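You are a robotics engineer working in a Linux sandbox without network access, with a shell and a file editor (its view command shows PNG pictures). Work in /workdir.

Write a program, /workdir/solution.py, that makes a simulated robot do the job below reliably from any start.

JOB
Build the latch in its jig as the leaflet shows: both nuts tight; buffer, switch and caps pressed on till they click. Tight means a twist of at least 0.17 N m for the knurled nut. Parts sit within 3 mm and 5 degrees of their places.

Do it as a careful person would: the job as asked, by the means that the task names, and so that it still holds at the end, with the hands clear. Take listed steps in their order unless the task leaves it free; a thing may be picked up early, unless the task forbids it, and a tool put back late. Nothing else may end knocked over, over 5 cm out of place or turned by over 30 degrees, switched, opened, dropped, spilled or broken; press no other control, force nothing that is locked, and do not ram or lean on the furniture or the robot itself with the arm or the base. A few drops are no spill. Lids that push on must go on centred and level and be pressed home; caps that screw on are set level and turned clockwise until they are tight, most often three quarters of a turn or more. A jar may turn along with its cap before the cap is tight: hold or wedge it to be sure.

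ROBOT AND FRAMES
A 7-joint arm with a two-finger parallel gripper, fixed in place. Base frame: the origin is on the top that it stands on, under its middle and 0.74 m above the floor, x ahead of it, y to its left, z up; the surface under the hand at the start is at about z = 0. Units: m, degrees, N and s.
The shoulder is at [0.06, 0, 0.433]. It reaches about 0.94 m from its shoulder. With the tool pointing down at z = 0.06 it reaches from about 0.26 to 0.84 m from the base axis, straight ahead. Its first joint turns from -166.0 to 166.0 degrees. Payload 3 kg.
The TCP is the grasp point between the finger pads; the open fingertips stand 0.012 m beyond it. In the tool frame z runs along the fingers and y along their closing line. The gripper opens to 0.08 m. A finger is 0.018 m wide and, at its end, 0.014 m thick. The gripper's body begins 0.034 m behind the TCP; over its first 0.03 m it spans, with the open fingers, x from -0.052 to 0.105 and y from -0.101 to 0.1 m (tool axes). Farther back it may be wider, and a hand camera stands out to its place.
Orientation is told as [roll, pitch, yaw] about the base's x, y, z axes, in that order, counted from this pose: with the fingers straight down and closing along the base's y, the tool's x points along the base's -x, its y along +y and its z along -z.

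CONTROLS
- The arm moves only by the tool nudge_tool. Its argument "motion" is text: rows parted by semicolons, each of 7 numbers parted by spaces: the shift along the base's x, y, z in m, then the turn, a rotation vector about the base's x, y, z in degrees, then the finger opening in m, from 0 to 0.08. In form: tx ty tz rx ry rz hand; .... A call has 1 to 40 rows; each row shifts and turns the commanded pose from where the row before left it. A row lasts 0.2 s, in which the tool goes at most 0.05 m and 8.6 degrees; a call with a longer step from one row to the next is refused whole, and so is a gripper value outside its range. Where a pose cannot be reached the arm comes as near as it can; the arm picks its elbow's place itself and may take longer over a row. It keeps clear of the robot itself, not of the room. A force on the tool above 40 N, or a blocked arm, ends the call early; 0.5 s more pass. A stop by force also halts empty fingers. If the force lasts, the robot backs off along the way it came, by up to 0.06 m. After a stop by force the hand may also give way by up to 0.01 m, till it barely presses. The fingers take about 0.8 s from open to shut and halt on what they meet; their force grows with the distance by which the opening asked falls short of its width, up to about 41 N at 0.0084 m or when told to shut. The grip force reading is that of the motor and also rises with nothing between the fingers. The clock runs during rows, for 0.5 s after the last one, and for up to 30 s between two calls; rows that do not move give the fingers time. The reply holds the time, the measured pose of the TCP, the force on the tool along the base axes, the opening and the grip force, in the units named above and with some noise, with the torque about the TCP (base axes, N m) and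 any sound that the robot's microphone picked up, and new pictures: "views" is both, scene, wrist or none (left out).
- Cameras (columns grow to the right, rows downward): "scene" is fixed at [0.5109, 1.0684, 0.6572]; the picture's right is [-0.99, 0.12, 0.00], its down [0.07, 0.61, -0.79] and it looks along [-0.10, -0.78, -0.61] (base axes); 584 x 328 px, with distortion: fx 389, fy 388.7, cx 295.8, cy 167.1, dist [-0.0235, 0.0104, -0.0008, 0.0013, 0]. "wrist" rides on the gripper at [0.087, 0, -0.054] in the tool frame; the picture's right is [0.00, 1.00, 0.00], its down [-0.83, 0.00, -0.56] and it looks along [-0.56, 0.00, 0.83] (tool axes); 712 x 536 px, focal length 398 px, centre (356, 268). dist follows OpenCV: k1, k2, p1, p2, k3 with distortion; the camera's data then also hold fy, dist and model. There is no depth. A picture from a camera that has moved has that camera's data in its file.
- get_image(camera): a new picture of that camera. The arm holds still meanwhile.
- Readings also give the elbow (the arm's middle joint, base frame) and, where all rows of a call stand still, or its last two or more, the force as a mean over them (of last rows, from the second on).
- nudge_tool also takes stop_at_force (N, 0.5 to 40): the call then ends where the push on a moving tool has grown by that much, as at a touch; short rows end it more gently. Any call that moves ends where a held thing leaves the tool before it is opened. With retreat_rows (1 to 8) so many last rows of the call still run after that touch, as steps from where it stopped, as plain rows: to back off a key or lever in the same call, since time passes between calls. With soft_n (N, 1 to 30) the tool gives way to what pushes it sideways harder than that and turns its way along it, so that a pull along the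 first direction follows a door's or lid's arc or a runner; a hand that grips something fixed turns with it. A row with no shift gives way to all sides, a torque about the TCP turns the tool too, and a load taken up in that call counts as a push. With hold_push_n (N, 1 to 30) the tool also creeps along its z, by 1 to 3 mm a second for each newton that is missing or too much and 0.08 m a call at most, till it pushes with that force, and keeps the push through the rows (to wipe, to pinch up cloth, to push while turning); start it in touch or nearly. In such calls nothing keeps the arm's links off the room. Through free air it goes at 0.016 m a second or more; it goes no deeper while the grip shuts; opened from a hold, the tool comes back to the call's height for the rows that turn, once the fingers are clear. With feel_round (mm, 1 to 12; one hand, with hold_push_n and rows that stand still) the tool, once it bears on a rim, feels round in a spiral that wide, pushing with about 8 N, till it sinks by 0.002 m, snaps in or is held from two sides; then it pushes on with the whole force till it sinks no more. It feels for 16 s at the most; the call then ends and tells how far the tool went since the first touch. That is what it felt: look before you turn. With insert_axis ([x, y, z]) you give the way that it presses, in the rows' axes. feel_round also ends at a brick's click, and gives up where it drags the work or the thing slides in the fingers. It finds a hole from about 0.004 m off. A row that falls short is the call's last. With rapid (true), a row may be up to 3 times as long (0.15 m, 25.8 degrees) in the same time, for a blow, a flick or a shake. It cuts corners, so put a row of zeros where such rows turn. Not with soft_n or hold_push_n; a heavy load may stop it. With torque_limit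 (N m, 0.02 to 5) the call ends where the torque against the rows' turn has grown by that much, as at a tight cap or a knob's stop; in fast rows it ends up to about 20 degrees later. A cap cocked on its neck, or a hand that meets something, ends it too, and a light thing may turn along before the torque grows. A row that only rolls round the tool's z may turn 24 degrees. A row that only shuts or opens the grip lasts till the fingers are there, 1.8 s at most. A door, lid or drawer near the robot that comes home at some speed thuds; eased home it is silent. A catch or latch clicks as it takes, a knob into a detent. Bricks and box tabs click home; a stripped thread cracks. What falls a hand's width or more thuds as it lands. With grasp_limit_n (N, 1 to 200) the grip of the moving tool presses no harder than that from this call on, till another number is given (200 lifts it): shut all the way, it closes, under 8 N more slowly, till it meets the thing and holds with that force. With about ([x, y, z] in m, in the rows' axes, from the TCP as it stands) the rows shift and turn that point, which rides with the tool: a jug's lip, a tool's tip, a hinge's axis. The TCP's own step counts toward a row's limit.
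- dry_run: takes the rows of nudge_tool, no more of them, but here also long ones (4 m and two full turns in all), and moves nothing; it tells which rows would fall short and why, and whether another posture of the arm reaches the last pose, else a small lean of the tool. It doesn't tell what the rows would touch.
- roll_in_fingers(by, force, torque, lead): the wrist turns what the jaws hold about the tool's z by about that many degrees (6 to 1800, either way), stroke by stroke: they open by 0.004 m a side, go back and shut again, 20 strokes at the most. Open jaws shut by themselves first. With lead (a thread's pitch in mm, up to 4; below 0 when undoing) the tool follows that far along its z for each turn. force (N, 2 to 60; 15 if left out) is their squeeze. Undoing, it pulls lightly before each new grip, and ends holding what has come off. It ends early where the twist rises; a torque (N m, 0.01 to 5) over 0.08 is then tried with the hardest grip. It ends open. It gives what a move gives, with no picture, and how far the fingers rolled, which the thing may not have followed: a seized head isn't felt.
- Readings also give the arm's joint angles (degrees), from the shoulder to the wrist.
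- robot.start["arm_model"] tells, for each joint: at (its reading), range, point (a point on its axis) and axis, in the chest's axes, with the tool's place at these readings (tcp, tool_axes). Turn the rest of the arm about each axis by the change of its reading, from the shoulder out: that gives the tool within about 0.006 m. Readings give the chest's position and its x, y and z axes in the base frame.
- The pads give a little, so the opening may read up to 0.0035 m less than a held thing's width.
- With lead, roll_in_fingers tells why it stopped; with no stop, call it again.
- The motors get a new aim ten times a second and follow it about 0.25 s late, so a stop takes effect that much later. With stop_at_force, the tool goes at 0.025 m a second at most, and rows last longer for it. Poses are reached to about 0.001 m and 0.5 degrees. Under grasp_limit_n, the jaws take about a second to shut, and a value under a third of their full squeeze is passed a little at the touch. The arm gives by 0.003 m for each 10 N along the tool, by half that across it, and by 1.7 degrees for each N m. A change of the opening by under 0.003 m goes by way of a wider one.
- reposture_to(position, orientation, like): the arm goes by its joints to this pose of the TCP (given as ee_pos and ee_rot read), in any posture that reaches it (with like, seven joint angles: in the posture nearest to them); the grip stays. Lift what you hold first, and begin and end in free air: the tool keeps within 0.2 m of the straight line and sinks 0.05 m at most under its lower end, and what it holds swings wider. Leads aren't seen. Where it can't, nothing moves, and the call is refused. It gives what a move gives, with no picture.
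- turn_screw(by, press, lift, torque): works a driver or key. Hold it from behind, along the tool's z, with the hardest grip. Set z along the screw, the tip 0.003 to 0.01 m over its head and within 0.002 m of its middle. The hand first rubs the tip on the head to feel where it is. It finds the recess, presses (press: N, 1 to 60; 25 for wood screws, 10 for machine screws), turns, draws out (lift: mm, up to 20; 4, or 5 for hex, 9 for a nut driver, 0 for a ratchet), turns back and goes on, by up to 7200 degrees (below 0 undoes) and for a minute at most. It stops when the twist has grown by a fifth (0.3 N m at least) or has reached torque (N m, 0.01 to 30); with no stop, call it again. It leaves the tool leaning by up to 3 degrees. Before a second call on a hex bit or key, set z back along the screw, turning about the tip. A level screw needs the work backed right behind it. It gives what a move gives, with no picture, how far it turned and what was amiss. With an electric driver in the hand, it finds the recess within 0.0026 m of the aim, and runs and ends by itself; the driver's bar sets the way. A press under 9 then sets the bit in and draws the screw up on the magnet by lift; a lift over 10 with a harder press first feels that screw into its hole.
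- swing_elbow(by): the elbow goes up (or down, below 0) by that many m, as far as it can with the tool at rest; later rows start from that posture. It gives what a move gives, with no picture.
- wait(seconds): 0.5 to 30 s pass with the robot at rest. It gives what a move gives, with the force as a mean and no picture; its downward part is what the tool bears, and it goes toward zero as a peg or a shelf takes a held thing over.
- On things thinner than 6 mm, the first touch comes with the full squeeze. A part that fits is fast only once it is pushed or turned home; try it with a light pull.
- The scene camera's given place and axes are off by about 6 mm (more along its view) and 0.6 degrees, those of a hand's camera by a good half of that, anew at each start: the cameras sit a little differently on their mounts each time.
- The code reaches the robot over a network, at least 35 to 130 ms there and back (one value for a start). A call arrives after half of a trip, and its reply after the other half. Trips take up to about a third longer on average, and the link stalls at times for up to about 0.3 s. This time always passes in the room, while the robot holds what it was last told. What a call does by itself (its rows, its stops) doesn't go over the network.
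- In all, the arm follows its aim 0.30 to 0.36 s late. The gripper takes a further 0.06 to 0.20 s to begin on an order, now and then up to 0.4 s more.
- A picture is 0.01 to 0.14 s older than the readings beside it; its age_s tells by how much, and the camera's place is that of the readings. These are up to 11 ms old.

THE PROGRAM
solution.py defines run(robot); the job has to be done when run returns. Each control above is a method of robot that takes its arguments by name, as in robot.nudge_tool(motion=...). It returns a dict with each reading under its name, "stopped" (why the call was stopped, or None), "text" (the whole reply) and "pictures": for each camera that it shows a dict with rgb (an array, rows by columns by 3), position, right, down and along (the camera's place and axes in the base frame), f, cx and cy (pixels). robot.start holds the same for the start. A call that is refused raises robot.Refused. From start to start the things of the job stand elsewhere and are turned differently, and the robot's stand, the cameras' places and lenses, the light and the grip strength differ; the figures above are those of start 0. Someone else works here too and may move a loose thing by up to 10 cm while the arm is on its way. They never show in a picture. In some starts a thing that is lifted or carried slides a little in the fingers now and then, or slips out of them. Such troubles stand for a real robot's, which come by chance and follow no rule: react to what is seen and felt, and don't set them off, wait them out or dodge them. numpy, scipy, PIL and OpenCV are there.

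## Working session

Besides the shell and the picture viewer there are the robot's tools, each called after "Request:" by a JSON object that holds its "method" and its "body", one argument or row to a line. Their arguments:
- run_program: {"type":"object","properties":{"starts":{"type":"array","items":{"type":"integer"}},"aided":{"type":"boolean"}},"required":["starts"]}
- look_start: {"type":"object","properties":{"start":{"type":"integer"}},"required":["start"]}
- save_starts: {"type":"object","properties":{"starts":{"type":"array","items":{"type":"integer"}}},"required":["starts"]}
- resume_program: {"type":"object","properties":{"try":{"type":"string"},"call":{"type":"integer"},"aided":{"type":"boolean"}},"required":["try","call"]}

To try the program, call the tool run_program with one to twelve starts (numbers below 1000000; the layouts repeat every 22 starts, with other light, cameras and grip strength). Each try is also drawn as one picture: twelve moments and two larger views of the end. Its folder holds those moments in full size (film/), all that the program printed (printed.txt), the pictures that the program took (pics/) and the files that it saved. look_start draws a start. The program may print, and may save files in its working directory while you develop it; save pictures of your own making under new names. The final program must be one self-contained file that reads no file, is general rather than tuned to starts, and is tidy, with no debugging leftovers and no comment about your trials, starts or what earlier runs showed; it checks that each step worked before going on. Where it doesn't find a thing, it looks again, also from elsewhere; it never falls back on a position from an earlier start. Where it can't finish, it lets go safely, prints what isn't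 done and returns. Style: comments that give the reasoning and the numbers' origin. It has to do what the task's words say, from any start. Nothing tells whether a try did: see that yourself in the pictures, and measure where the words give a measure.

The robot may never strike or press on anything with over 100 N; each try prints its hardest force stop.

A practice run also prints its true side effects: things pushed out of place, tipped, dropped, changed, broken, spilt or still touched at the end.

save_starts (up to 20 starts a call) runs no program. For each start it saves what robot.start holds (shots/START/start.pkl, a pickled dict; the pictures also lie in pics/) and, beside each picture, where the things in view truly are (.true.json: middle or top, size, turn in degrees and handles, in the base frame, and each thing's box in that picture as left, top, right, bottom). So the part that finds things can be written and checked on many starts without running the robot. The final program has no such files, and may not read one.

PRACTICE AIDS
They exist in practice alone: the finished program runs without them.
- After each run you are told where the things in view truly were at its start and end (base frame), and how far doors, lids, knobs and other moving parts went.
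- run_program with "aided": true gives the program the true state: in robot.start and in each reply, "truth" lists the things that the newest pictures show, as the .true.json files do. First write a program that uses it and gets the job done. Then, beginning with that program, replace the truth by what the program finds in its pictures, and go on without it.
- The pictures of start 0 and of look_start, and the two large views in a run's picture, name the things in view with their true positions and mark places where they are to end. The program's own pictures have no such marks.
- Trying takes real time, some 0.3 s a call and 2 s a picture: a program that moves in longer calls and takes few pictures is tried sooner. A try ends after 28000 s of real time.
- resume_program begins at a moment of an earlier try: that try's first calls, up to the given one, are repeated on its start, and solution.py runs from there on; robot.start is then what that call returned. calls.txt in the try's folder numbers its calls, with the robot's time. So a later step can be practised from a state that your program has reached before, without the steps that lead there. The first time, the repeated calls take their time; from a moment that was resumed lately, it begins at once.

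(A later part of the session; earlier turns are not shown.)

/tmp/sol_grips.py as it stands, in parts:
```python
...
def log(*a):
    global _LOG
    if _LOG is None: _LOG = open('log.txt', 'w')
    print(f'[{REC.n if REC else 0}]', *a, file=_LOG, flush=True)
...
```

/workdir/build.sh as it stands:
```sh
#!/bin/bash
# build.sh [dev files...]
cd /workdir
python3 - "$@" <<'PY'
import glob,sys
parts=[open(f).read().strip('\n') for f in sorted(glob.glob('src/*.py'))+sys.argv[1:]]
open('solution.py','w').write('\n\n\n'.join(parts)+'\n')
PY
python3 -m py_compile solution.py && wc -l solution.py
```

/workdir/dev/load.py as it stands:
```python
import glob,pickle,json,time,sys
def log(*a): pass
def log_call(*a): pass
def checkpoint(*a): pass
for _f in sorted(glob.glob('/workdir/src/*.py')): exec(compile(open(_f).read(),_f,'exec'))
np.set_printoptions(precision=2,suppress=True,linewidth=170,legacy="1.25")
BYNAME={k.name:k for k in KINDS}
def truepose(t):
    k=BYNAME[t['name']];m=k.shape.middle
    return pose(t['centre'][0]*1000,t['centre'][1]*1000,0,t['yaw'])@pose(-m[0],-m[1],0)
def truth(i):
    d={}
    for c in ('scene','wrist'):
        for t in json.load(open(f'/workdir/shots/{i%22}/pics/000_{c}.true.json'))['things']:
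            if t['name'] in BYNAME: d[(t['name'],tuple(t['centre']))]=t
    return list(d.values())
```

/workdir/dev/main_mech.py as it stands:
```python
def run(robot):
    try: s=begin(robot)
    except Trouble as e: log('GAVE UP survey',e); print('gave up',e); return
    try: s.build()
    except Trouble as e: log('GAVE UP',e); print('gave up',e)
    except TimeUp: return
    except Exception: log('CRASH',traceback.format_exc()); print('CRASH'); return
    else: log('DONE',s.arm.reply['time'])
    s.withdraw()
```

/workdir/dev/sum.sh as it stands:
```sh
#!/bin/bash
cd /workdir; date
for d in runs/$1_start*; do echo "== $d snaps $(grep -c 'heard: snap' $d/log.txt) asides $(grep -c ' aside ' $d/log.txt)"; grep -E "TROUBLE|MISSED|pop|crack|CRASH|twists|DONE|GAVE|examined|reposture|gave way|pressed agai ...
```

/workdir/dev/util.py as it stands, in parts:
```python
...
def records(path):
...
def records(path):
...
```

```bash
cd /workdir && cat src/f_find.py src/f_stray.py
```

```text
# ---------------------------------------------------------------------------------------------
# Finding things
# ---------------------------------------------------------------------------------------------

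FLAT = (10, 10, 0, 0, 0, 20)        # slack of a thing that stands on the bench
RIM = 3.0                           # width of the band round a silhouette that should be of another colour


def window(image, corner, size):
    shift = np.array([[1, 0, -corner[0]], [0, 1, -corner[1]]], float)
    return cv2.warpAffine(image.astype(np.float32), shift, tuple(int(n) for n in size), flags=cv2.INTER_NEAREST)


def spread(image, width):
    return cv2.dilate(image, cv2.getStructuringElement(cv2.MORPH_ELLIPSE, (2 * width + 1,) * 2))


def rim_of(body, width):
    return spread(body, width) - body


def agreement(view, shape, at, colour):
    """The share of a thing's silhouette that has this colour less the share of the rim round it that
    has it too, not counting blind pixels; and the share of the silhouette that is in sight."""
    width = max(2, round(RIM * view.scale(apply(at, shape.middle))))
    pixels = np.clip(view.project(apply(at, shape.vertices)), -view.size, 2 * view.size)
    corner = np.floor(pixels.min(0)).astype(int) - width - 1
    size = np.ceil(pixels.max(0)).astype(int) + width + 2 - corner
    body = view.silhouette(shape, at, corner, size)
    seen, colour = window(1 - view.blind, corner, size), window(colour, corner, size)
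    inner, outer = body * seen, rim_of(body, width) * seen
    return ((colour * inner).sum() / max(inner.sum(), 1) - (colour * outer).sum() / max(outer.sum(), 1),
            inner.sum() / max(body.sum(), 1))


def share_of(view, thing, colour):
    """The share of a thing's silhouette that has this colour, and the share that is in sight."""
    if not view.inside(view.project(thing.middle)) or view.scale(thing.middle) < 0.7:
        return 0.0, 0.0
    body = view.silhouette(thing.kind.shape, thing.at)
    seen = body > view.blind
    return (colour[seen].mean() if seen.any() else 0.0), seen.sum() / max(body.sum(), 1)


def find_jig(view):
    """The jig by its yellow label, or None. The label tells which side is the front."""
    best, best_score = None, 0.5
    _, labels = cv2.connectedComponents(view.colours["brass"].astype(np.uint8))
    for i in np.flatnonzero(np.bincount(labels.ravel())[1:] > 20) + 1:
        points = view.on_level(np.argwhere(labels == i)[:, ::-1], DECK)[:, :2]
        middle = points.mean(0)
        variances, axes = np.linalg.eigh(np.cov(points.T))
        width, length = np.sqrt(12 * np.abs(variances))
        if not (60 < length < 120 and width < 35 and 250 < np.linalg.norm(middle) < 850):
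            continue
        for way in (axes[:, 1], -axes[:, 1]):
            at = pose(*middle, 0, math.degrees(math.atan2(way[1], way[0]))) @ pose(0, -(LABEL[1] + LABEL[3]) / 2)
            scale = view.scale(at[:3, 3])
            # Its height is left free too, as the camera may be 15 mm nearer or farther than it is said to be.
            reaches = [max(2, round(r * scale)) for r in (10, 8, 5, 3, 2, 1)]
            at = Fit([view], JIG, at, (10, 10, 6, 0, 0, 20), reaches=reaches).at
            score = agreement(view, JIG, at, view.colours["grey"] | view.colours["brass"])[0]
            if score > best_score:
                best, best_score = pose(*view.on_level(view.project(at[:3, 3]), 0), yaw_of(at)), score
    return best


def find_leaflet(view, jig):
    """The leaflet behind the jig, or None: in a plan of the bench its lower edge is a line as long
    as the card, with pale paper behind it and bench before it and beyond its ends."""
    cell, half = 2.0, int(LEAFLET_WIDTH / 4)
    x, y = np.meshgrid(np.arange(-500, 500, cell), np.arange(60, 400, cell))
    paper = (view.light > 0.15) & ~view.colours["bench"]
    contrast = (paper.astype(np.float32) - view.colours["bench"]) * (view.blind == 0)
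    pattern = -np.ones((6, 2 * half + 24), np.float32)
    pattern[3:, 12:-12] = 1
    best, best_score = None, 0.55
    for yaw in np.arange(-24, 24.1, 1.0):
        frame = jig @ pose(yaw=yaw)
        pixels = view.project(apply(frame, np.dstack([x, y, 0 * x])))
        plan = view.sample(contrast, pixels) * view.inside(pixels)
        _, score, _, (i, j) = cv2.minMaxLoc(cv2.matchTemplate(plan.astype(np.float32), pattern, cv2.TM_CCORR))
        if score / pattern.size > best_score:
            best, best_score = frame @ pose(x[j, i] + (half + 11.5) * cell, y[j, i] + 2.5 * cell), score / pattern.size
    return best


def settle(view, kind, at, coarse=2.5, least_in_sight=0.5):
    """Fits a thing that stands within about `coarse` mm of this pose, and scores it by colour and edges."""
    scale = view.scale(apply(at, kind.shape.middle))
    reaches = [max(1.5, round(r * scale)) for r in (coarse, 0.7 * coarse, 0.4 * coarse, 0.5, 0.5)]
    fit = Fit([view], kind.shape, at, FLAT[:5] + (FLAT[5] if kind.period else 0,), reaches=reaches)
    colour, in_sight = agreement(view, kind.shape, fit.at, view.colours[kind.colour])
    if in_sight < least_in_sight:
        return Thing(kind, fit.at, 0.0)
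    score = (2 * colour + fit.support) / 3
    if kind.dark is not None:
        # Glare may lighten most of the black plate, but its darkest fifth stays far below the bench.
        light = view.light[view.silhouette(kind.shape, fit.at) > view.blind]
        score -= 0.15 * (len(light) == 0 or (np.percentile(light, 20) < -0.35) != kind.dark)
    return Thing(kind, fit.at, score, scale * in_sight ** 2)


def match_silhouette(view, kind, blob, corner, size):
    """Poses at which a kind's silhouette covers this blob well and leaves a rim free round it."""
    shape = kind.shape
    place = view.on_level(corner + size / 2, shape.middle[2])
    scale = view.scale(place)
    zoom = min(1.0, 22 / (shape.radius * scale))
    half = np.full(2, round((math.hypot(shape.radius, shape.middle[2]) * 1.3 + RIM) * scale))
    spare = half + 2
    seen, colour = (cv2.resize(window(image, corner - spare, size + 2 * spare), None, fx=zoom, fy=zoom,
                               interpolation=cv2.INTER_AREA) for image in (1 - view.blind, blob))
    origin = view.project(place) - half
    best = []
    for yaw in np.arange(0, max(kind.period, 1), 7.5):
        at = pose(*place[:2], 0, yaw) @ pose(*-shape.middle[:2])
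        body = view.silhouette(shape, at, origin, np.rint(2 * half * zoom).astype(int), zoom)
        rim = rim_of(body, max(1, round(RIM * scale * zoom)))
        # A blind pixel counts as half a match.
        weights = body / np.float32(body.sum() + 1) - rim / np.float32(rim.sum() + 1)
        scores = cv2.matchTemplate(colour + 0.5 * (1 - seen), weights.astype(np.float32), cv2.TM_CCORR)
        for _ in range(1 if kind.period else 2):
            _, score, _, peak = cv2.minMaxLoc(scores)
            middle = view.on_level(corner - spare + np.array(peak) / zoom + half, shape.middle[2])
            best.append((score, shifted(at, *(middle - place))))
            cv2.circle(scores, peak, round(1.4 * shape.radius * scale * zoom), -1, -1)
    best.sort(key=lambda entry: -entry[0])
    # The runner-up is tried as well: for a plate, that is the one turned about the other way.
    other = [entry for entry in best[1:] if not kind.period or abs(wrap(yaw_of(inv(best[0][1]) @ entry[1]), kind.period)) > 40]
    return [at for score, at in best[:1] + other[:1] if score > 0.3]


def find_things(view, kinds):
    """The things of these kinds that stand on the open bench in a view."""
    candidates = []
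    for colour in sorted({kind.colour for kind in kinds}):
        mask = cv2.morphologyEx((view.colours[colour] & (view.blind == 0)).astype(np.uint8), cv2.MORPH_OPEN, np.ones((2, 2)))
        count, _, boxes, middles = cv2.connectedComponentsWithStats(cv2.dilate(mask, np.ones((3, 3))))
        for i in range(1, count):
            scale = view.scale(view.on_level(middles[i], 5))
            extent, area = np.linalg.norm(boxes[i, 2:4]) / scale, boxes[i, 4] / scale ** 2
            for kind in kinds:
                if (kind.colour == colour and scale > 0.7 and extent > 1.2 * kind.shape.radius
                        and area > 0.3 * kind.shape.area):
                    candidates += [settle(view, kind, at) for at in
                                   match_silhouette(view, kind, view.colours[colour] & (view.blind == 0), boxes[i, :2], boxes[i, 2:4])]
    found, taken = [], np.zeros_like(view.blind)
    # Where two explanations overlap the better wins, and the larger if they are about as good.
    for thing in sorted(candidates, key=lambda thing: -thing.score - 0.002 * thing.kind.shape.radius):
        body = view.silhouette(thing.kind.shape, thing.at)
        if thing.score > 0.5 and (body & taken).sum() < 0.4 * body.sum():
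            found.append(thing)
            taken |= body
    return found
# ---------------------------------------------------------------------------------------------
# Finding a part that has fallen, and may lie anyhow: on its side, upside down, or against something
# ---------------------------------------------------------------------------------------------

# The likeness of a true pose is mostly 0.65 to 0.85, and that of a wrong one under 0.55.
LIKE, BARELY_LIKE = 0.6, 0.5


class Clues:
    """The edges in a view that may belong to a stray part: those next to its colour that none of
    the known shapes accounts for, sorted by direction."""
    DIRECTIONS = 6
    UNKNOWN = 0.2       # what a hidden or accounted-for pixel counts; a good edge counts about 0.7

    def __init__(self, view, colour, known):
        self.view, self.maps = view, {}
        taken = np.zeros_like(view.blind)
        for shape, at in known:
            pixels = view.project(apply(at, shape.points))
            taken[tuple(np.rint(pixels[view.inside(pixels)]).astype(int).T[::-1])] = 1
        self.taken = (spread(taken, 3) | view.blind) > 0
        tensor = view.gradients()
        total = tensor[..., 0] + tensor[..., 2] + 1e-3
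        steepness = np.sqrt(total)
        self.strength = (np.maximum(steepness - Fit.STEEP / 2, 0) / (steepness + Fit.STEEP)
                         * spread(view.colours[colour].astype(np.uint8), 2) * ~self.taken)
        along = [heading(180 * i / self.DIRECTIONS) for i in range(self.DIRECTIONS)]
        self.edges = [(self.strength * (tensor @ (x * x, x * y, y * y) / total) ** 2).astype(np.float32) for x, y, _ in along]

    def density(self, spots, radius):
        """How much there is of them within about this radius of each spot; -1 out of sight."""
        view = self.view
        blur = 0.6 * radius * view.scale(spots.mean((0, 1)))
        weights = [cv2.GaussianBlur(image.astype(np.float32), (0, 0), blur) for image in (self.strength, ~self.taken)]
        pixels = view.project(spots)
        strength, free = (view.sample(image, pixels) for image in weights)
        return np.where(view.inside(pixels) & (free > 0.15), strength / (free + 0.3), -1)

    def scores(self, shape, at, poses, slack):
        """How well a shape's edges meet them, give or take `slack` mm, at each of many poses near this one."""
        view = self.view
        reach = max(1, round(slack * view.scale(apply(at, shape.middle))))
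        if reach not in self.maps:
            maps = [np.maximum(cv2.blur(spread(edges, reach), (reach | 1,) * 2), self.UNKNOWN * self.taken) for edges in self.edges]
            self.maps[reach] = np.pad(maps, ((0, 0), (1, 1), (1, 1)), constant_values=self.UNKNOWN)
        k, _ = shape.seen_edges(apply(inv(at), view.eye))
        k = k[::math.ceil(len(k) / (50 if slack > 1.5 else 120))]
        along = view.directions(shape, at, k)
        sort = np.rint(np.arctan2(along[:, 1], along[:, 0]) / np.pi * self.DIRECTIONS).astype(int) % self.DIRECTIONS
        pixels = view.project(shape.points[k] @ poses[:, :3, :3].transpose(0, 2, 1) + poses[:, None, :3, 3])
        columns, rows = np.moveaxis(np.clip(pixels + 1.5, 0, view.size + 1).astype(int), -1, 0)
        return self.maps[reach][sort, rows, columns].mean(1)


def attitudes(kind):
    """Turns about 20 degrees apart that cover all the ways a part may lie. The plates are too wide to overturn."""
    for lean in range(0, 41 if kind.dark is not None else 91 if kind.reversible else 181, 18):
        for towards in np.linspace(0, 360, max(1, round(18 * math.sin(math.radians(lean)))), endpoint=False):
            for yaw in np.arange(0, max(kind.period, 1), 20):
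                yield screw(turn=lean * heading(towards)) @ pose(yaw=yaw) @ pose(*-kind.shape.middle)


def likely_spots(clues, shape, near, reach=170.0):
    """Places round `near`, the likeliest first, at which all the views that show them have unexplained edges."""
    step = max(3.0, shape.size / 6)
    x, z = np.arange(-reach, reach, step), np.arange(4.0, 75, step)
    spots = np.stack(np.meshgrid(near[0] + x, near[1] + x, z), -1).reshape(len(x), -1, 3)
    densities = np.array([clue.density(spots, shape.size) for clue in clues]).reshape(len(clues), -1)
    seen, spots = densities >= 0, spots.reshape(-1, 3)
    worth = (np.sqrt(np.maximum(densities, 0)).sum(0) / np.maximum(seen.sum(0), 2)
             * np.where(seen, densities, 1).min(0) ** 0.25 * (seen.sum(0) >= min(2, len(clues))))
    worth /= 1 + np.square(np.linalg.norm((spots - near)[:, :2], axis=1) / 120)
    while worth.max() > 0.01:
        spot = spots[np.argmax(worth)]
        yield spot
        worth[np.linalg.norm((spots - spot) * (1, 1, 0.4), axis=1) < 1.2 * shape.size] = 0


def search_spot(clues, kind, spot):
    """Poses of a part round a spot that suit the clues: tried on a grid, then refined by ever smaller random steps."""
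    shape, slack, chance = kind.shape, kind.shape.size / 6, np.random.default_rng(0)

    def best_of(at, poses):
        poses[:, 2, 3] -= np.minimum((poses[:, 2, :3] @ shape.hull.T).min(1) + poses[:, 2, 3], 0)      # not into the bench
        scores = sum(clue.scores(shape, at, poses, slack) for clue in clues)
        return scores.max(), poses[np.argmax(scores)]

    grid = np.array([pose(*spot + np.multiply(cell, (1.3, 1.3, 2)) * slack) for cell in itertools.product(range(-2, 3), repeat=3)])
    found = [best_of(pose(*spot) @ turn, grid @ turn) for turn in attitudes(kind)]
    for keep in (40, 20, 10, 6):
        found.sort(key=lambda entry: -entry[0])
        moves = np.tile(np.eye(4), (400, 1, 1))
        moves[1:, :3, :3] = Rotation.from_rotvec(chance.normal(0, 0.8 * slack / shape.size, (399, 3))).as_matrix()
        moves[1:, :3, 3] = chance.normal(0, 0.6 * slack, (399, 3))
        slack = max(0.55 * slack, 0.5)
        frames = [(pose(*apply(at, shape.middle)), at) for _, at in found[:keep]]
        found = [best_of(at, frame @ moves @ inv(frame) @ at) for frame, at in frames]
    return [at for _, at in found]


def likeness(views, kind, at, screens):
    """How well a part's edges and colour show at this pose, from 0 to 1. One view alone earns only half."""
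    shape, scores = kind.shape, []
    for view in views:
        k, _ = view.edges_of(shape, at, screens)
        if len(k) > 0.4 * len(shape.seen_edges(apply(inv(at), view.eye))[0]):
            pixels = view.project(apply(at, shape.points[k]))
            offsets, steepness = view.edge_offsets(pixels, view.directions(shape, at, k)[:, ::-1] * (1, -1), 2)
            colour = share_of(view, Thing(kind, at), view.colours[kind.colour])[0]
            scores.append(np.mean(steepness / (steepness + Fit.STEEP / 2) * np.exp(-0.5 * offsets ** 2)) * min(1, 0.4 + colour))
    return sum(scores) / max(len(scores), 2)


def verify(views, kind, at, screens):
    """Fits a part, free to move in all ways, to several views."""
    at = Fit(views, kind.shape, at, (2, 2, 2, 6, 6, 6), reaches=(4, 3, 2, 2, 1.5), screens=screens).at
    at = Fit(views, kind.shape, at, (1, 1, 1, 3, 3, 3), reaches=(1.5, 1.5), screens=screens).at
    return Thing(kind, at, likeness(views, kind, at, screens), 2.0)


def brought_to_rest(views, thing, screens):
    """Pictures leave a small part's lean open by several degrees, but one that lies still does so on a
    face of its hull. Returns the part lying so, unless that suits the views clearly worse."""
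    kind, shape, at = thing.kind, thing.kind.shape, thing.at
    if kind.reversible and lean_of(at) > 90:
        at = at @ screw((0, 0, shape.low[2] + shape.high[2]), (180, 0, 0))
    faces = ConvexHull(shape.hull).equations
    normals = faces[:, :3] @ at[:3, :3].T
    angles = np.degrees(np.arccos(np.clip(-normals[:, 2], -1, 1)))
    i = np.argmin(-faces @ np.r_[shape.middle, 1] + 0.05 * angles + 100 * (angles > 15))
    centre = pose(*thing.middle)
    rest = centre @ turn_onto(normals[i], (0, 0, -1)) @ inv(centre) @ at
    foot = rest[2, 3] if lean_of(rest) < 1 else apply(rest, shape.hull)[:, 2].min()
    on_bench = foot < 2.5
    rest = Fit(views, shape, shifted(rest, z=-foot * on_bench), (2, 2, 0 if on_bench else 2, 0, 0, 6),
               reaches=(3, 2, 1.5), screens=screens).at
    score = likeness(views, kind, rest, screens)
    return Thing(kind, rest, max(score, thing.score), 2.0) if score > thing.score - 0.08 else Thing(kind, at, thing.score, 2.0)


def find_stray(views, kind, near, latch, others, goal):
    """The likeliest part of this kind, however it lies, that is none of the `others` and no part of
    the latch; or None. It may well have slid down to its goal by itself, so that is tried first."""
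    clues = [Clues(view, kind.colour, latch + [(thing.kind.shape, thing.at) for thing in others]) for view in views]
    taken = [thing.middle for thing in others if thing.kind is kind]
    taken += [apply(at, shape.middle) for shape, at in latch if shape is kind.shape]
    spots, best = itertools.islice(likely_spots(clues, kind.shape, near), 4), None
    for poses in itertools.chain([[goal]], (search_spot(clues, kind, spot) for spot in spots)):
        things = [verify(views, kind, at, latch) for at in poses] + [best]
        best = max((thing for thing in things if thing and all(np.linalg.norm(thing.middle - place) > 4 for place in taken)),
                   key=lambda thing: thing.score, default=None)
        log('  stray', kind.name, best and (best.middle, round(lean_of(best.at)), round(best.score, 2)))
        if best and best.score > LIKE:
            break
    return brought_to_rest(views, best, latch) if best and best.score > BARELY_LIKE else None


def odd_patches(view, kind, others):
    """Places on the bench where a view has a patch of a kind's colour, and of about its size, that none of the `others` covers."""
    covered = view.blind.copy()
    for thing in others:
        if view.inside(view.project(thing.middle), -100):
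            covered |= spread(view.silhouette(thing.kind.shape, thing.at), 3)
    mask = cv2.morphologyEx((view.colours[kind.colour] > covered).astype(np.uint8), cv2.MORPH_OPEN, np.ones((3, 3)))
    _, _, boxes, middles = cv2.connectedComponentsWithStats(mask)
    for area, middle in zip(boxes[1:, 4], middles[1:]):
        place = view.on_level(middle, 8)
        if view.scale(place) > 0.7 and 0.25 < area / view.scale(place) ** 2 / kind.shape.area < 4:
            yield place
```

```bash
cd /workdir && ./build.sh dev/rec.py dev/main_mech.py
```

```text
2315 solution.py
```

Request:
{"method": "run_program", "body": {
  "starts": [92,93,94,95,96,97,98,99]
}}

```text
start 92: the program ran to its end; ended at 1084 s after 570 calls; force stops 0; side effects: none; picture: runs/063_start92/film.png
truly, at the start (base frame, m): back plate middle [0.339, 0.311, 0.019], turned -109.0 degrees; forked claw middle [0.674, 0.246, 0.005], turned 54.0 degrees; pawl middle [0.56, 0.362, 0.014], turned -42.0 degrees; flanged bush middle [0.435, 0.112, 0.01], turned -58.0 degrees; coil spring middle [0.588, 0.183, 0.004], turned 154.0 degrees; spacer sleeve middle [0.257, 0.099, 0.01], turned 162.0 degrees; flanged bush middle [0.474, 0.379, 0.01], turned 44.0 degrees; coil spring middle [0.562, 0.072, 0.004], turned -127.0 degrees; spacer sleeve middle [0.271, 0.482, 0.01], turned -103.0 degrees; cover plate middle [0.714, 0.348, 0.01], turned 164.0 degrees; release lever middle [0.817, 0.228, 0.011], turned -141.0 degrees; rubber buffer middle [0.293, 0.146, 0.008], turned 101.0 degrees; sensor switch middle [0.448, 0.445, 0.008], turned 15.0 degrees; knurled nut middle [0.484, 0.164, 0.008], turned -37.0 degrees; push cap middle [0.567, 0.448, 0.007], turned 109.0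 degrees; knurled nut middle [0.74, 0.084, 0.008], turned -92.0 degrees
truly, at the end (base frame, m): back plate middle [0.5, 0.28, 0.039], turned 0.0 degrees; forked claw middle [0.484, 0.274, 0.029], turned 1.0 degrees; pawl middle [0.525, 0.281, 0.039], turned -1.0 degrees; cover plate middle [0.5, 0.279, 0.053], turned 0.0 degrees; release lever middle [0.536, 0.294, 0.056], turned 0.0 degrees; sensor switch middle [0.444, 0.263, 0.031], turned -1.0 degrees; knurled nut middle [0.56, 0.267, 0.053], turned -62.0 degrees; push cap middle [0.53, 0.286, 0.057], turned 139.0 degrees; knurled nut middle [0.439, 0.289, 0.053], turned -91.0 degrees; push cap middle [0.472, 0.282, 0.054], turned 154.0 degrees; leaflet middle [0.523, 0.594, 0.133], turned -7.0 degrees

start 93: the program ran to its end; ended at 1182 s after 636 calls; force stops 0; side effects: none; picture: runs/063_start93/film.png
truly, at the start (base frame, m): back plate middle [0.352, -0.227, 0.019], turned 117.0 degrees; forked claw middle [0.477, -0.365, 0.005], turned -111.0 degrees; pawl middle [0.83, -0.226, 0.014], turned -124.0 degrees; flanged bush middle [0.301, -0.008, 0.01], turned 87.0 degrees; coil spring middle [0.708, -0.06, 0.004], turned 34.0 degrees; spacer sleeve middle [0.324, -0.084, 0.01], turned 64.0 degrees; flanged bush middle [0.61, -0.034, 0.01], turned 109.0 degrees; coil spring middle [0.575, -0.33, 0.004], turned -48.0 degrees; spacer sleeve middle [0.354, 0.03, 0.01], turned -180.0 degrees; cover plate middle [0.665, -0.247, 0.01], turned -109.0 degrees; release lever middle [0.673, -0.466, 0.011], turned 117.0 degrees; rubber buffer middle [0.393, 0.014, 0.008], turned 173.0 degrees; sensor switch middle [0.392, 0.145, 0.008], turned 34.0 degrees; knurled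 nut middle [0.815, -0.364, 0.008], turned 132.0 degrees; push cap middle [0.382, -0.134, 0.007], turned 45.0 degrees; knurled nut middle [0.791, -0.288, 0.008], turned 42.0 degrees
truly, at the end (base frame, m): back plate middle [0.516, -0.12, 0.039], turned -45.0 degrees; forked claw middle [0.501, -0.113, 0.029], turned -46.0 degrees; pawl middle [0.535, -0.138, 0.039], turned -43.0 degrees; spacer sleeve middle [0.549, -0.172, 0.033], turned 46.0 degrees; cover plate middle [0.516, -0.12, 0.053], turned -46.0 degrees; release lever middle [0.552, -0.137, 0.056], turned -46.0 degrees; sensor switch middle [0.465, -0.092, 0.031], turned -46.0 degrees; knurled nut middle [0.48, -0.07, 0.053], turned -3.0 degrees; push cap middle [0.498, -0.099, 0.054], turned 30.0 degrees; knurled nut middle [0.549, -0.172, 0.053], turned 55.0 degrees; push cap middle [0.541, -0.137, 0.057], turned -119.0 degrees; leaflet middle [0.757, 0.086, 0.133], turned -45.0 degrees

start 94: the program ran to its end; ended at 1079 s after 599 calls; force stops 0; side effects: none; picture: runs/063_start94/film.png
truly, at the start (base frame, m): back plate middle [0.694, 0.25, 0.019], turned 18.0 degrees; forked claw middle [0.299, 0.073, 0.005], turned 11.0 degrees; pawl middle [0.305, 0.241, 0.014], turned 24.0 degrees; flanged bush middle [0.525, 0.387, 0.01], turned 88.0 degrees; coil spring middle [0.297, -0.25, 0.004], turned 8.0 degrees; spacer sleeve middle [0.403, 0.141, 0.01], turned -166.0 degrees; flanged bush middle [0.55, 0.323, 0.01], turned -36.0 degrees; coil spring middle [0.437, -0.257, 0.004], turned 7.0 degrees; spacer sleeve middle [0.553, 0.212, 0.01], turned -143.0 degrees; cover plate middle [0.345, -0.107, 0.01], turned 41.0 degrees; release lever middle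 [0.279, -0.322, 0.011], turned -32.0 degrees; rubber buffer middle [0.531, 0.009, 0.008], turned -163.0 degrees; sensor switch middle [0.348, 0.111, 0.008], turned -88.0 degrees; knurled nut middle [0.44, -0.175, 0.008], turned -99.0 degrees; push cap middle [0.478, 0.289, 0.007], turned -98.0 degrees; knurled nut middle [0.166, -0.225, 0.008], turned -179.0 degrees
truly, at the end (base frame, m): back plate middle [0.481, 0.084, 0.039], turned -135.0 degrees; forked claw middle [0.488, 0.099, 0.029], turned -135.0 degrees; pawl middle [0.464, 0.065, 0.039], turned -135.0 degrees; cover plate middle [0.481, 0.084, 0.053], turned -135.0 degrees; release lever middle [0.465, 0.049, 0.056], turned -136.0 degrees; sensor switch middle [0.509, 0.136, 0.031], turned -135.0 degrees; knurled nut middle [0.531, 0.121, 0.053], turned -84.0 degrees; push cap middle [0.502, 0.103, 0.054], turned 2.0 degrees; knurled nut middle [0.429, 0.051, 0.053], turned -159.0 degrees; push cap middle [0.464, 0.059, 0.057], turned -93.0 degrees; leaflet middle [0.731, -0.083, 0.133], turned -140.0 degrees

start 95: the program ran to its end; ended at 1158 s after 624 calls; force stops 0; side effects: none; picture: runs/063_start95/film.png
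truly, at the start (base frame, m): back plate middle [0.713, 0.46, 0.019], turned -75.0 degrees; forked claw middle [0.595, 0.099, 0.005], turned -91.0 degrees; pawl middle [0.414, -0.02, 0.014], turned 92.0 degrees; flanged bush middle [0.286, 0.178, 0.01], turned -139.0 degrees; coil spring middle [0.182, -0.154, 0.004], turned 57.0 degrees; spacer sleeve middle [0.786, 0.248, 0.01], turned -87.0 degrees; flanged bush middle [0.508, 0.312, 0.01], turned -147.0 degrees; coil spring middle [0.424, -0.158, 0.004], turned -152.0 degrees; spacer sleeve middle [0.382, 0.191, 0.01], turned 29.0 degrees; cover plate middle [0.304, -0.039, 0.01], turned -37.0 degrees; release lever middle [0.218, 0.144, 0.011], turned -159.0 degrees; rubber buffer middle [0.45, 0.235, 0.008], turned -87.0 degrees; sensor switch middle [0.392, 0.445, 0.008], turned 101.0 degrees; knurled nut middle [0.201, -0.052, 0.008], turned 113.0 degrees; push cap middle [0.291, 0.253, 0.007], turned 78.0 degrees; knurled nut middle [0.329, 0.15, 0.008], turned -56.0 degrees
truly, at the end (base frame, m): back plate middle [0.481, 0.156, 0.039], turned -135.0 degrees; forked claw middle [0.488, 0.171, 0.029], turned -135.0 degrees; pawl middle [0.463, 0.137, 0.039], turned -136.0 degrees; spacer sleeve middle [0.53, 0.192, 0.033], turned 49.0 degrees; cover plate middle [0.48, 0.156, 0.053], turned -135.0 degrees; release lever middle [0.465, 0.12, 0.056], turned -136.0 degrees; sensor switch middle [0.508, 0.207, 0.031], turned 45.0 degrees; knurled nut middle [0.53, 0.192, 0.053], turned 40.0 degrees; push cap middle [0.464, 0.13, 0.057], turned 24.0 degrees; knurled nut middle [0.429, 0.122, 0.053], turned -92.0 degrees; push cap middle [0.502, 0.174, 0.054], turned 3.0 degrees; leaflet middle [0.704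, -0.042, 0.133], turned -138.0 degrees

start 96: the program ran to its end; ended at 1044 s after 584 calls; force stops 0; side effects: none; picture: runs/063_start96/film.png
truly, at the start (base frame, m): back plate middle [0.723, 0.156, 0.019], turned -106.0 degrees; forked claw middle [0.342, 0.237, 0.005], turned -15.0 degrees; pawl middle [0.297, -0.161, 0.014], turned 143.0 degrees; flanged bush middle [0.599, 0.088, 0.01], turned -163.0 degrees; coil spring middle [0.399, 0.168, 0.004], turned -25.0 degrees; spacer sleeve middle [0.461, 0.161, 0.01], turned 165.0 degrees; flanged bush middle [0.65, 0.233, 0.01], turned 106.0 degrees; coil spring middle [0.528, -0.045, 0.004], turned 139.0 degrees; spacer sleeve middle [0.56, 0.357, 0.01], turned -146.0 degrees; cover plate middle [0.437, -0.059, 0.01], turned 146.0 degrees; release lever middle [0.188, -0.111, 0.011], turned -177.0 degrees; rubber buffer middle [0.692, 0.258, 0.008], turned 128.0 degrees; sensor switch middle [0.596, 0.278, 0.008], turned -49.0 degrees; knurled nut middle [0.329, -0.089, 0.008], turned 14.0 degrees; push cap middle [0.63, 0.059, 0.007], turned -95.0 degrees; knurled nut middle [0.183, -0.283, 0.008], turned 34.0 degrees
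truly, at the end (base frame, m): back plate middle [0.481, 0.085, 0.039], turned -135.0 degrees; forked claw middle [0.488, 0.101, 0.029], turned -135.0 degrees; pawl middle [0.464, 0.066, 0.039], turned -136.0 degrees; spacer sleeve middle [0.53, 0.122, 0.033], turned -126.0 degrees; cover plate middle [0.48, 0.085, 0.053], turned -135.0 degrees; release lever middle [0.465, 0.049, 0.056], turned -136.0 degrees; sensor switch middle [0.508, 0.137, 0.031], turned -135.0 degrees; knurled nut middle [0.53, 0.122, 0.053], turned 21.0 degrees; push cap middle [0.502, 0.103, 0.054], turned -120.0 degrees; knurled nut middle [0.429, 0.052, 0.053], turned 83.0 degrees; push cap middle [0.464, 0.059, 0.057], turned 171.0 degrees; leaflet middle [0.615, -0.202, 0.133], turned -143.0 degrees

start 97: the program ran to its end; ended at 1094 s after 555 calls; force stops 0; side effects: none; picture: runs/063_start97/film.png
truly, at the start (base frame, m): back plate middle [0.743, 0.23, 0.019], turned 112.0 degrees; forked claw middle [0.365, 0.067, 0.005], turned 82.0 degrees; pawl middle [0.252, 0.053, 0.014], turned 123.0 degrees; flanged bush middle [0.467, 0.262, 0.01], turned 15.0 degrees; coil spring middle [0.461, -0.187, 0.004], turned 132.0 degrees; spacer sleeve middle [0.486, 0.215, 0.01], turned 174.0 degrees; flanged bush middle [0.543, 0.355, 0.01], turned -168.0 degrees; coil spring middle [0.28, 0.244, 0.004], turned -171.0 degrees; spacer sleeve middle [0.835, 0.297, 0.01], turned -98.0 degrees; cover plate middle [0.447, -0.032, 0.01], turned 125.0 degrees; release lever middle [0.273, -0.132, 0.011], turned -6.0 degrees; rubber buffer middle [0.637, 0.05, 0.008], turned -163.0 degrees; sensor switch middle [0.81, 0.379, 0.008], turned -63.0 degrees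; knurled nut middle [0.411, 0.241, 0.008], turned 115.0 degrees; push cap middle [0.599, 0.002, 0.007], turned 129.0 degrees; knurled nut middle [0.233, -0.204, 0.008], turned -6.0 degrees
truly, at the end (base frame, m): back plate middle [0.551, 0.155, 0.039], turned -135.0 degrees; forked claw middle [0.559, 0.17, 0.029], turned -136.0 degrees; pawl middle [0.534, 0.136, 0.039], turned -137.0 degrees; spacer sleeve middle [0.601, 0.192, 0.033], turned -176.0 degrees; cover plate middle [0.551, 0.155, 0.053], turned -135.0 degrees; release lever middle [0.535, 0.12, 0.056], turned -135.0 degrees; sensor switch middle [0.579, 0.207, 0.031], turned -135.0 degrees; knurled nut middle [0.5, 0.122, 0.053], turned 38.0 degrees; push cap middle [0.573, 0.173, 0.054], turned -131.0 degrees; knurled nut middle [0.601, 0.192, 0.053], turned 37.0 degrees; push cap middle [0.534, 0.13, 0.057], turned 80.0 degrees; leaflet middle [0.762, -0.041, 0.133], turned -138.0 degrees

start 98: the program ran to its end; ended at 1209 s after 686 calls; force stops 0; side effects: none; picture: runs/063_start98/film.png
truly, at the start (base frame, m): back plate middle [0.745, 0.217, 0.019], turned 70.0 degrees; forked claw middle [0.586, 0.02, 0.005], turned -145.0 degrees; pawl middle [0.376, 0.172, 0.014], turned 31.0 degrees; flanged bush middle [0.443, 0.243, 0.01], turned -110.0 degrees; coil spring middle [0.251, -0.164, 0.004], turned -178.0 degrees; spacer sleeve middle [0.48, 0.197, 0.01], turned -150.0 degrees; flanged bush middle [0.418, 0.316, 0.01], turned -90.0 degrees; coil spring middle [0.516, 0.008, 0.004], turned 163.0 degrees; spacer sleeve middle [0.502, 0.253, 0.01], turned -104.0 degrees; cover plate middle [0.33, -0.221, 0.01], turned -122.0 degrees; release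 lever middle [0.278, 0.035, 0.011], turned 149.0 degrees; rubber buffer middle [0.431, 0.077, 0.008], turned -58.0 degrees; sensor switch middle [0.685, 0.37, 0.008], turned 32.0 degrees; knurled nut middle [0.274, 0.181, 0.008], turned -93.0 degrees; push cap middle [0.378, 0.098, 0.007], turned -57.0 degrees; knurled nut middle [0.285, -0.056, 0.008], turned -160.0 degrees
truly, at the end (base frame, m): back plate middle [0.551, 0.156, 0.039], turned -135.0 degrees; forked claw middle [0.558, 0.171, 0.029], turned -134.0 degrees; pawl middle [0.534, 0.137, 0.039], turned -136.0 degrees; cover plate middle [0.551, 0.156, 0.053], turned -135.0 degrees; release lever middle [0.536, 0.12, 0.056], turned -135.0 degrees; sensor switch middle [0.579, 0.207, 0.031], turned 45.0 degrees; knurled nut middle [0.5, 0.123, 0.053], turned -147.0 degrees; push cap middle [0.534, 0.13, 0.057], turned -72.0 degrees; knurled nut middle [0.601, 0.192, 0.053], turned -154.0 degrees; push cap middle [0.573, 0.174, 0.054], turned 96.0 degrees; leaflet middle [0.747, -0.074, 0.133], turned -140.0 degrees

start 99: the program ran to its end; ended at 1028 s after 558 calls; force stops 0; side effects: none; picture: runs/063_start99/film.png
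truly, at the start (base frame, m): back plate middle [0.384, 0.69, 0.019], turned -48.0 degrees; forked claw middle [0.201, 0.253, 0.005], turned 175.0 degrees; pawl middle [0.185, 0.153, 0.014], turned -9.0 degrees; flanged bush middle [0.194, 0.583, 0.01], turned -139.0 degrees; coil spring middle [0.278, 0.053, 0.004], turned 3.0 degrees; spacer sleeve middle [0.18, 0.461, 0.01], turned -1.0 degrees; flanged bush middle [0.088, 0.502, 0.01], turned -108.0 degrees; coil spring middle [0.086, 0.421, 0.004], turned 128.0 degrees; spacer sleeve middle [0.275, 0.598, 0.01], turned -132.0 degrees; cover plate middle [0.363, 0.172, 0.01], turned -88.0 degrees; release lever middle [0.336, -0.07, 0.011], turned 57.0 degrees; rubber buffer middle [0.174, 0.366, 0.008], turned -151.0 degrees; sensor switch middle [0.352, 0.556, 0.008], turned 175.0 degrees; knurled nut middle [0.387, 0.431, 0.008], turned 15.0 degrees; push cap middle [0.454, 0.402, 0.007], turned -69.0 degrees; knurled nut middle [0.411, -0.005, 0.008], turned -60.0 degrees
truly, at the end (base frame, m): back plate middle [0.28, 0.4, 0.039], turned -90.0 degrees; forked claw middle [0.274, 0.416, 0.029], turned -90.0 degrees; pawl middle [0.281, 0.375, 0.039], turned -91.0 degrees; cover plate middle [0.28, 0.4, 0.053], turned -90.0 degrees; release lever middle [0.294, 0.364, 0.056], turned -90.0 degrees; sensor switch middle [0.263, 0.456, 0.031], turned 89.0 degrees; knurled nut middle [0.289, 0.461, 0.053], turned -3.0 degrees; push cap middle [0.286, 0.37, 0.057], turned -59.0 degrees; knurled nut middle [0.267, 0.34, 0.053], turned -26.0 degrees; push cap middle [0.282, 0.428, 0.054], turned -108.0 degrees; leaflet middle [0.585, 0.374, 0.133], turned -90.0 degrees
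```

```bash
cd /workdir && bash dev/sum.sh 063
```

```text
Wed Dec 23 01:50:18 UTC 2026
== runs/063_start92 snaps 4 asides 2
[44] examined back plate [338. 311.  19.] 3 (array([338.59, 311.31,  18.6 ]), 0, 0.66, True)
[52] examined back plate [339. 311.  19.] 3 (array([338.53, 311.21,  18.6 ]), 0, 0.65, True)
[240] TROUBLE a part slipped out of the fingers [558.3 266.5 119.3] 0.0 
[249] examined spacer sleeve [559. 266. 120.] 3 (array([485.07, 354.07,   9.85]), 0, 0.88, True)
[379]    twists 0.293 40.3
[492]    twists 0.3 39.7
[525]    gave way [-5.4 -6.2] [-2.0, -1.4, 8.0]
[565] DONE 1078.8
== runs/063_start93 snaps 4 asides 7
[232] TROUBLE a part slipped out of the fingers [ 554.2 -114.3   90.2] 0.2 
[241] examined cover plate [ 554. -115.   90.] 3 (array([ 620.44, -184.08,   26.45]), 14, 0.77, False)
[264] TROUBLE a part slipped out of the fingers [ 469.  -250.7   53.1] 0.0 
[272] examined cover plate [ 468. -250.   52.] 3 (array([ 452.77, -264.14,   10.  ]), 0, 0.78, True)
[306] reposture [-56.8, -20.4, 42.1, 147.8, 18.8, 49.3, -192.1] [420.6  -14.82 350.5  177.72   0.6    0.08]
[316] TROUBLE a part slipped out of the fingers [482.7 -92.   91.6] 0.0 
[325] examined knurled nut [483. -93.  92.] 3 (array([ 446.57, -210.82,    7.45]), 180, 0.73, False)
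[345] examined knurled nut [ 449. -269.   14.] 3 (array([ 463.45, -249.58,    7.45]), 0, 0.75, True)
[449]    twists 0.273 35.2
[566]    twists 0.293 34.5
[631] DONE 1177.3
== runs/063_start94 snaps 4 asides 3
[251]    gave way [1.7 3.3] [0.5, -0.3, 5.3]
[377]    twists 0.223 24.3
[404] TROUBLE a part slipped out of the fingers [ 319.2 -191.    50.7] 0.0 
[412] examined knurled nut [ 318. -191.   51.] 3 (array([ 314.87, -193.5 ,    7.45]), 0, 0.72, True)
[541]    twists 0.23 23.9
[594] DONE 1074.4
== runs/063_start95 snaps 4 asides 4
[66] examined back plate [718. 441.   8.] 3 (array([712.81, 460.05,  18.6 ]), 0, 0.7, True)
[418]    twists 0.243 21.8
[551]    twists 0.233 22.4
[619] DONE 1152.6
== runs/063_start96 snaps 4 asides 2
[203] examined spacer sleeve [460. 162.  10.] 3 (array([381.18, 134.21,   9.85]), 0, 0.77, True)
[360]    twists 0.237 24.5
[493]    twists 0.23 24.0
[579] DONE 1039.0
== runs/063_start97 snaps 4 asides 4
[56] reposture [0.2, -16.5, 17.6, 148.7, 6.3, 47.1, -170.4] [419.02  17.56 350.5  165.64  -0.34  -0.12]
[362]    twists 0.303 43.3
[374] TROUBLE a part slipped out of the fingers [499.4 122.2  96.5] 0.0 
[383] examined knurled nut [499. 122.  96.] 3 (array([459.44, 192.72,   7.45]), 0, 0.77, True)
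[482]    twists 0.277 43.1
[550] DONE 1089.2
== runs/063_start98 snaps 4 asides 4
[128] TROUBLE the pawl did not go on [532.7 151.8  56.6] 4.0 
[406]    twists 0.063 42.0
[456]    twists 0.053 41.7
[499]    twists 0.277 42.4
[593]    twists 0.317 42.6
[618] MISSED release lever [-0.03 -0.18  0.9 ] 11.299999999999999
[625] examined release lever [457. 251.  10.] 3 (array([456.46, 251.69,  10.25]), 0, 0.73, True)
[681] DONE 1203.5
== runs/063_start99 snaps 4 asides 2
[368]    twists 0.243 24.8
[501]    twists 0.22 24.8
[553] DONE 1023.1
```

```bash
cd /workdir && grep -E "^\[(11[5-9]|12[0-9])\]" runs/063_start98/log.txt | cut -c1-170; echo; grep -E "stroke height|turned|twists" runs/063_start98/log.txt | cut -c1-150 | head -30; grep -E "^\[(61[0-9])\]" runs/063_start98/log.txt | cut -c1-170
```

```text
[116] approach pawl False True [351.83  26.82  26.    84.03  -0.    -0.  ] 5 13.0 [22.7, 24.9, -3.8, 157.1, -35.4, -2.7, -56.2]
[116]   seen pawl [0.3  0.46 0.  ] [ 0.  -0.  -0.1] 0.89
[118] approach pawl True True [352.28  26.87  26.    83.89   0.    -0.  ] 5 13.0 [29.1, 35.4, -9.6, 153.0, -34.9, -9.8, -55.0]
[118]   seen pawl [ 0.15 -0.02  0.  ] [ 0.  -0.   0.2] 0.83
[119]   at grasp [-1.44  0.59  0.1 ] None
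[120] shut 4.0 5 42.2 [0.3, -0.2, 0.3] middle [-11.26  -6.81  12.62] moved [-0.65 -0.3   0.  ] [ 0.   -0.   -1.67] 0.62
[124]   grip 4.0 [0. 0. 2.] moved [0.1  0.25 0.01] [ 0.07  2.26 -0.06] 0.84
[124]   plate [ 0.05 -0.73] -0.08 0.86 421
[124] over [495.8   17.68  51.09 -71.25  -2.29  -0.65] early 0.0 room 0.7 [37.4, 33.9, -15.1, 132.7, 30.4, 16.7, 49.0]
[126] seat err [ 1.02  1.01 17.71] [-0.13  0.13  0.06] [0.0, -0.1, -0.4] height 17.8
[126] checkpoint seat pawl
[127]   grip 4.0 [0. 0. 0.] moved [ 0.08  0.1  -0.06] [ 0.42 -0.17  0.15] 0.79
[128]    stopped: stopped in row 3: it sank and bears again, or is held from two sides; the commanded pose is now the measured one
[128] felt err (tool axes) [ 0.55  0.96 -5.54] height 6.0
[128] TROUBLE the pawl did not go on [532.7 151.8  56.6] 4.0 
[128] checkpoint trouble

[282] stroke height 5.8 off [-0.29  0.54  5.3 ] 567.8 [-19.8, 52.8, 36.4, 112.8, -56.9, 34.1, -143.6]
[286]   turned False -90 [0.1, 1.2, 0.2] [0.02, -0.01, 0.01] 24.0 20.2
[289] stroke height 5.0 off [-0.89  0.94  6.  ] 580.5 [-20.4, 53.1, 37.2, 112.9, -58.1, 34.8, -143.0]
[293]   turned False -90 [2.3, -3.2, 0.6] [-0.01, 0.01, 0.03] 23.7 19.9
[296] stroke height 4.4 off [ 0.41 -0.26  5.4 ] 592.8 [-20.7, 53.4, 37.5, 112.6, -58.3, 35.2, -142.9]
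[300]   turned False -90 [-0.9, 0.5, 0.2] [0.02, 0.0, 0.04] 23.8 20.1
[303] stroke height 3.2 off [-0.79  0.44  4.1 ] 605.1 [-20.4, 53.4, 37.1, 112.8, -58.6, 34.7, -142.9]
[307]   turned False -90 [1.0, -3.2, -0.4] [-0.01, -0.01, 0.0] 23.9 19.9
[310] stroke height 2.7 off [ 0.01 -0.56  2.9 ] 617.4 [-20.3, 53.5, 36.9, 112.6, -58.4, 34.6, -143.0]
[314]   turned False -90 [3.2, 0.3, 0.0] [-0.02, -0.02, 0.0] 23.7 20.6
[317] stroke height 1.8 off [-0.69  1.04  1.6 ] 629.9 [-21.0, 54.2, 37.8, 112.4, -59.6, 35.2, -142.1]
[321]   turned False -90 [2.4, -4.7, -0.5] [-0.01, -0.12, 0.03] 24.0 20.9
[324] stroke height 1.4 off [-1.39  1.54  1.9 ] 642.8 [-21.0, 54.2, 37.8, 112.5, -59.5, 35.1, -142.5]
[328]   turned False -90 [5.3, -4.8, -0.3] [-0.02, -0.01, 0.01] 23.7 20.3
[331] stroke height 0.9 off [-1.59  1.34  0.9 ] 660.1 [-21.1, 54.4, 38.0, 112.4, -60.0, 35.4, -142.4]
[335]   turned False -90 [7.2, -6.4, 0.7] [-0.04, -0.17, 0.02] 23.8 19.8
[338] stroke height 0.5 off [-1.99  1.44  0.8 ] 677.8 [-20.9, 54.2, 37.7, 112.6, -59.9, 35.1, -142.4]
[342]   turned False -90 [7.5, -7.4, 1.2] [-0.1, -0.07, -0.02] 23.7 20.6
[345] stroke height 0.5 off [-1.89  1.54  0.8 ] 695.7 [-20.8, 54.2, 37.6, 112.6, -59.8, 34.9, -142.7]
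[349]   turned False -89 [5.9, -8.5, 1.8] [-0.04, -0.15, 0.02] 23.3 19.9
[352] stroke height -0.1 off [-2.89  1.24 -0.1 ] 715.3 [-20.4, 54.1, 37.2, 112.6, -59.5, 35.1, -142.8]
[356]   turned True -89 [5.2, -10.6, 2.7] [-0.03, -0.12, 0.02] 23.6 20.4
[359] stroke height -0.1 off [-2.29  1.44 -0.8 ] 735.5 [-19.2, 53.5, 36.0, 112.5, -58.3, 34.2, -143.1]
[406]    twists 0.063 42.0 [2, 1, -2, 1, -3, -1, 0, 1, -3, 0, -3, -3, 2, -1, -1, 3, 0, 2, 0, 0, 2, -2, 1, 1, 2, 4, -2, 0, 0, 2, 3, 7, 4, 3, -3, 4, 3, 
[409] stroke height -0.1 off [-1.89  1.44  0.1 ] 785.2 [-19.7, 53.6, 36.4, 112.7, -58.2, 34.1, -143.0]
[456]    twists 0.053 41.7 [3, 1, 1, 6, 5, 0, 6, 4, 6, 1, 7, 2, 6, 0, 3, -2, 5, 0, 1, 3, 2, 3, 0, 3, 3, 0, 2, 5, 1, 3, 6, 0, 5, 3, 0, 3, 1, 3, 1, 2, 2
[459] stroke height 0.0 off [-1.19 -0.46 -0.8 ] 833.1 [-19.9, 53.8, 36.3, 112.5, -58.5, 34.0, -143.0]
[499]    twists 0.277 42.4 [2, 2, 5, 1, 2, 1, 4, 2, 3, 3, 0, 1, -3, 0, 1, 6, 1, 1, 2, 4, 6, 7, 7, 5, 9, 8, 13, 13, 9, 9, 14, 18, 18, 22, 25, 23, 29, 3
[520] stroke height 6.0 off [0.72 0.34 5.8 ] 906.4 [-25.2, 40.9, 30.4, 133.9, -65.7, 21.4, -133.1]
[524]   turned False -90 [0.9, 1.5, -0.5] [-0.01, -0.03, 0.04] 23.7 20.4
[613] approach release lever False True [443.38  32.99  17.   -13.83   0.     0.  ] 3.0 11.0 [19.3, 31.5, 7.8, 141.5, -29.5, 8.4, 36.1]
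[613]   seen release lever [-0.74  1.21 -0.  ] [-0.   -0.    0.18] 0.93
[615] approach release lever True True [443.41  33.16  17.   -13.82  -0.    -0.  ] 3.0 11.0 [24.3, 39.0, 3.0, 138.0, -30.9, 3.7, 38.4]
[615]   seen release lever [ 0.33 -0.13 -0.  ] [0.   0.   0.05] 0.93
[616]   at grasp [ 0.07 -0.18  1.  ] None
[618] MISSED release lever [-0.03 -0.18  0.9 ] 11.299999999999999
```

```bash
cd /workdir && cat > /tmp/a.py <<'E'
exec(open('/workdir/dev/util.py').read())
import glob,re
R=records('063_start98')
for i in range(614,620):
    n,kw,r=R[i]
    if isinstance(r,dict) and 'grip_width' in r: print(i,n,r['grip_width'],r['grasp_force'],r['stopped'])
W=[];G=[]
for d in sorted(glob.glob('runs/0[3-6]*_start*')):
    try: L=open(d+'/log.txt').read()
    except: continue
    W+=[(float(a),float(b)) for a,b in re.findall(r'shut (\S+) 3.0 (\S+)',L)]
    G+=[float(a) for a in re.findall(r'grip ([0-3]\.\d) ',L)]
    offs=np.array([[float(x) for x in m.split()] for m in re.findall(r'stroke height \S+ off \[(.*?)\]',L)])
    F=np.array([eval(m) for m in re.findall(r'turned \w+ \S+ (\[.*?\])',L)])
    if len(offs) and len(F): print(d[5:],len(offs),'max off',np.linalg.norm(offs[:,:2],axis=1).max().round(1),'max side',np.linalg.norm(F[:,:2],axis=1).max().round(1),end=' | ')
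print()
W=np.array(W);print(np.unique(W[:,0],return_counts=True));print(np.unique(G,return_counts=True))
E
OMP_NUM_THREADS=1 python3 /tmp/a.py | sed 's/max off/o/g; s/max side/F/g; s/_start/_/g'
```

```text
615 nudge_tool 0.0112 0.1 None
616 nudge_tool 0.0112 0.0 None
617 nudge_tool 0.0017 41.5 None
618 nudge_tool 0.0113 0.0 None
619 nudge_tool 0.0113 0.1 None
030_50 30 o 3.8 F 10.5 | 031_56 29 o 2.4 F 8.6 | 031_57 20 o 2.0 F 7.4 | 031_58 24 o 6.4 F 11.6 | 031_59 21 o 1.9 F 6.7 | 031_60 29 o 3.8 F 16.1 | 031_61 21 o 3.8 F 9.2 | 031_62 20 o 1.3 F 6.1 | 033_58 10 o 1.6 F 5.0 | 034_64 19 o 1.0 F 4.6 | 034_65 20 o 1.4 F 5.1 | 034_66 27 o 3.4 F 11.7 | 034_67 20 o 2.4 F 8.5 | 034_68 19 o 1.3 F 4.5 | 034_70 27 o 4.3 F 12.7 | 048_63 20 o 1.5 F 9.1 | 048_69 20 o 2.0 F 6.5 | 048_71 20 o 1.5 F 3.3 | 048_72 21 o 3.2 F 9.2 | 048_73 23 o 3.3 F 11.8 | 048_74 20 o 1.7 F 7.2 | 048_75 20 o 1.3 F 3.0 | 059_1015 20 o 1.8 F 3.9 | 059_76 23 o 4.7 F 8.5 | 059_77 19 o 2.0 F 5.0 | 059_78 20 o 2.3 F 4.6 | 059_79 19 o 1.2 F 4.1 | 059_80 19 o 1.1 F 4.8 | 059_90 21 o 1.5 F 4.3 | 062_81 31 o 3.6 F 16.3 | 062_82 21 o 2.7 F 8.9 | 062_83 20 o 1.5 F 4.0 | 062_84 20 o 1.3 F 5.7 | 062_85 19 o 2.2 F 5.2 | 062_86 22 o 3.4 F 10.9 | 062_87 20 o 1.5 F 4.1 | 062_88 20 o 1.9 F 6.7 | 063_92 20 o 1.9 F 5.2 | 063_93 20 o 1.2 F 3.3 | 063_94 19 o 1.7 F 5.6 | 063_95 20 o 0.9 F 3.7 | 063_96 20 o 1.7 F 4.8 | 063_97 20 o 1.6 F 4.6 | 063_98 23 o 3.1 F 11.8 | 063_99 19 o 1.2 F 4.6 | 
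(array([1.8, 1.9, 2. , 2.1, 2.2, 2.3, 2.4, 2.5, 2.6, 2.7, 2.8, 2.9, 3. , 3.1, 3.2]), array([ 1,  1,  3,  2, 15, 16, 13, 11, 12, 15, 26, 12, 10,  4,  4]))
(array([1.8, 1.9, 2. , 2.1, 2.2, 2.3, 2.4, 2.5, 2.6, 2.7, 2.8, 2.9, 3. , 3.1, 3.2, 3.4, 3.5, 3.6, 3.7, 3.8, 3.9]), array([ 2,  2,  4,  1, 18, 22, 17, 12, 17, 23, 35, 15, 14,  6,  7,  5,  1,  3,  7, 20, 16]))
```

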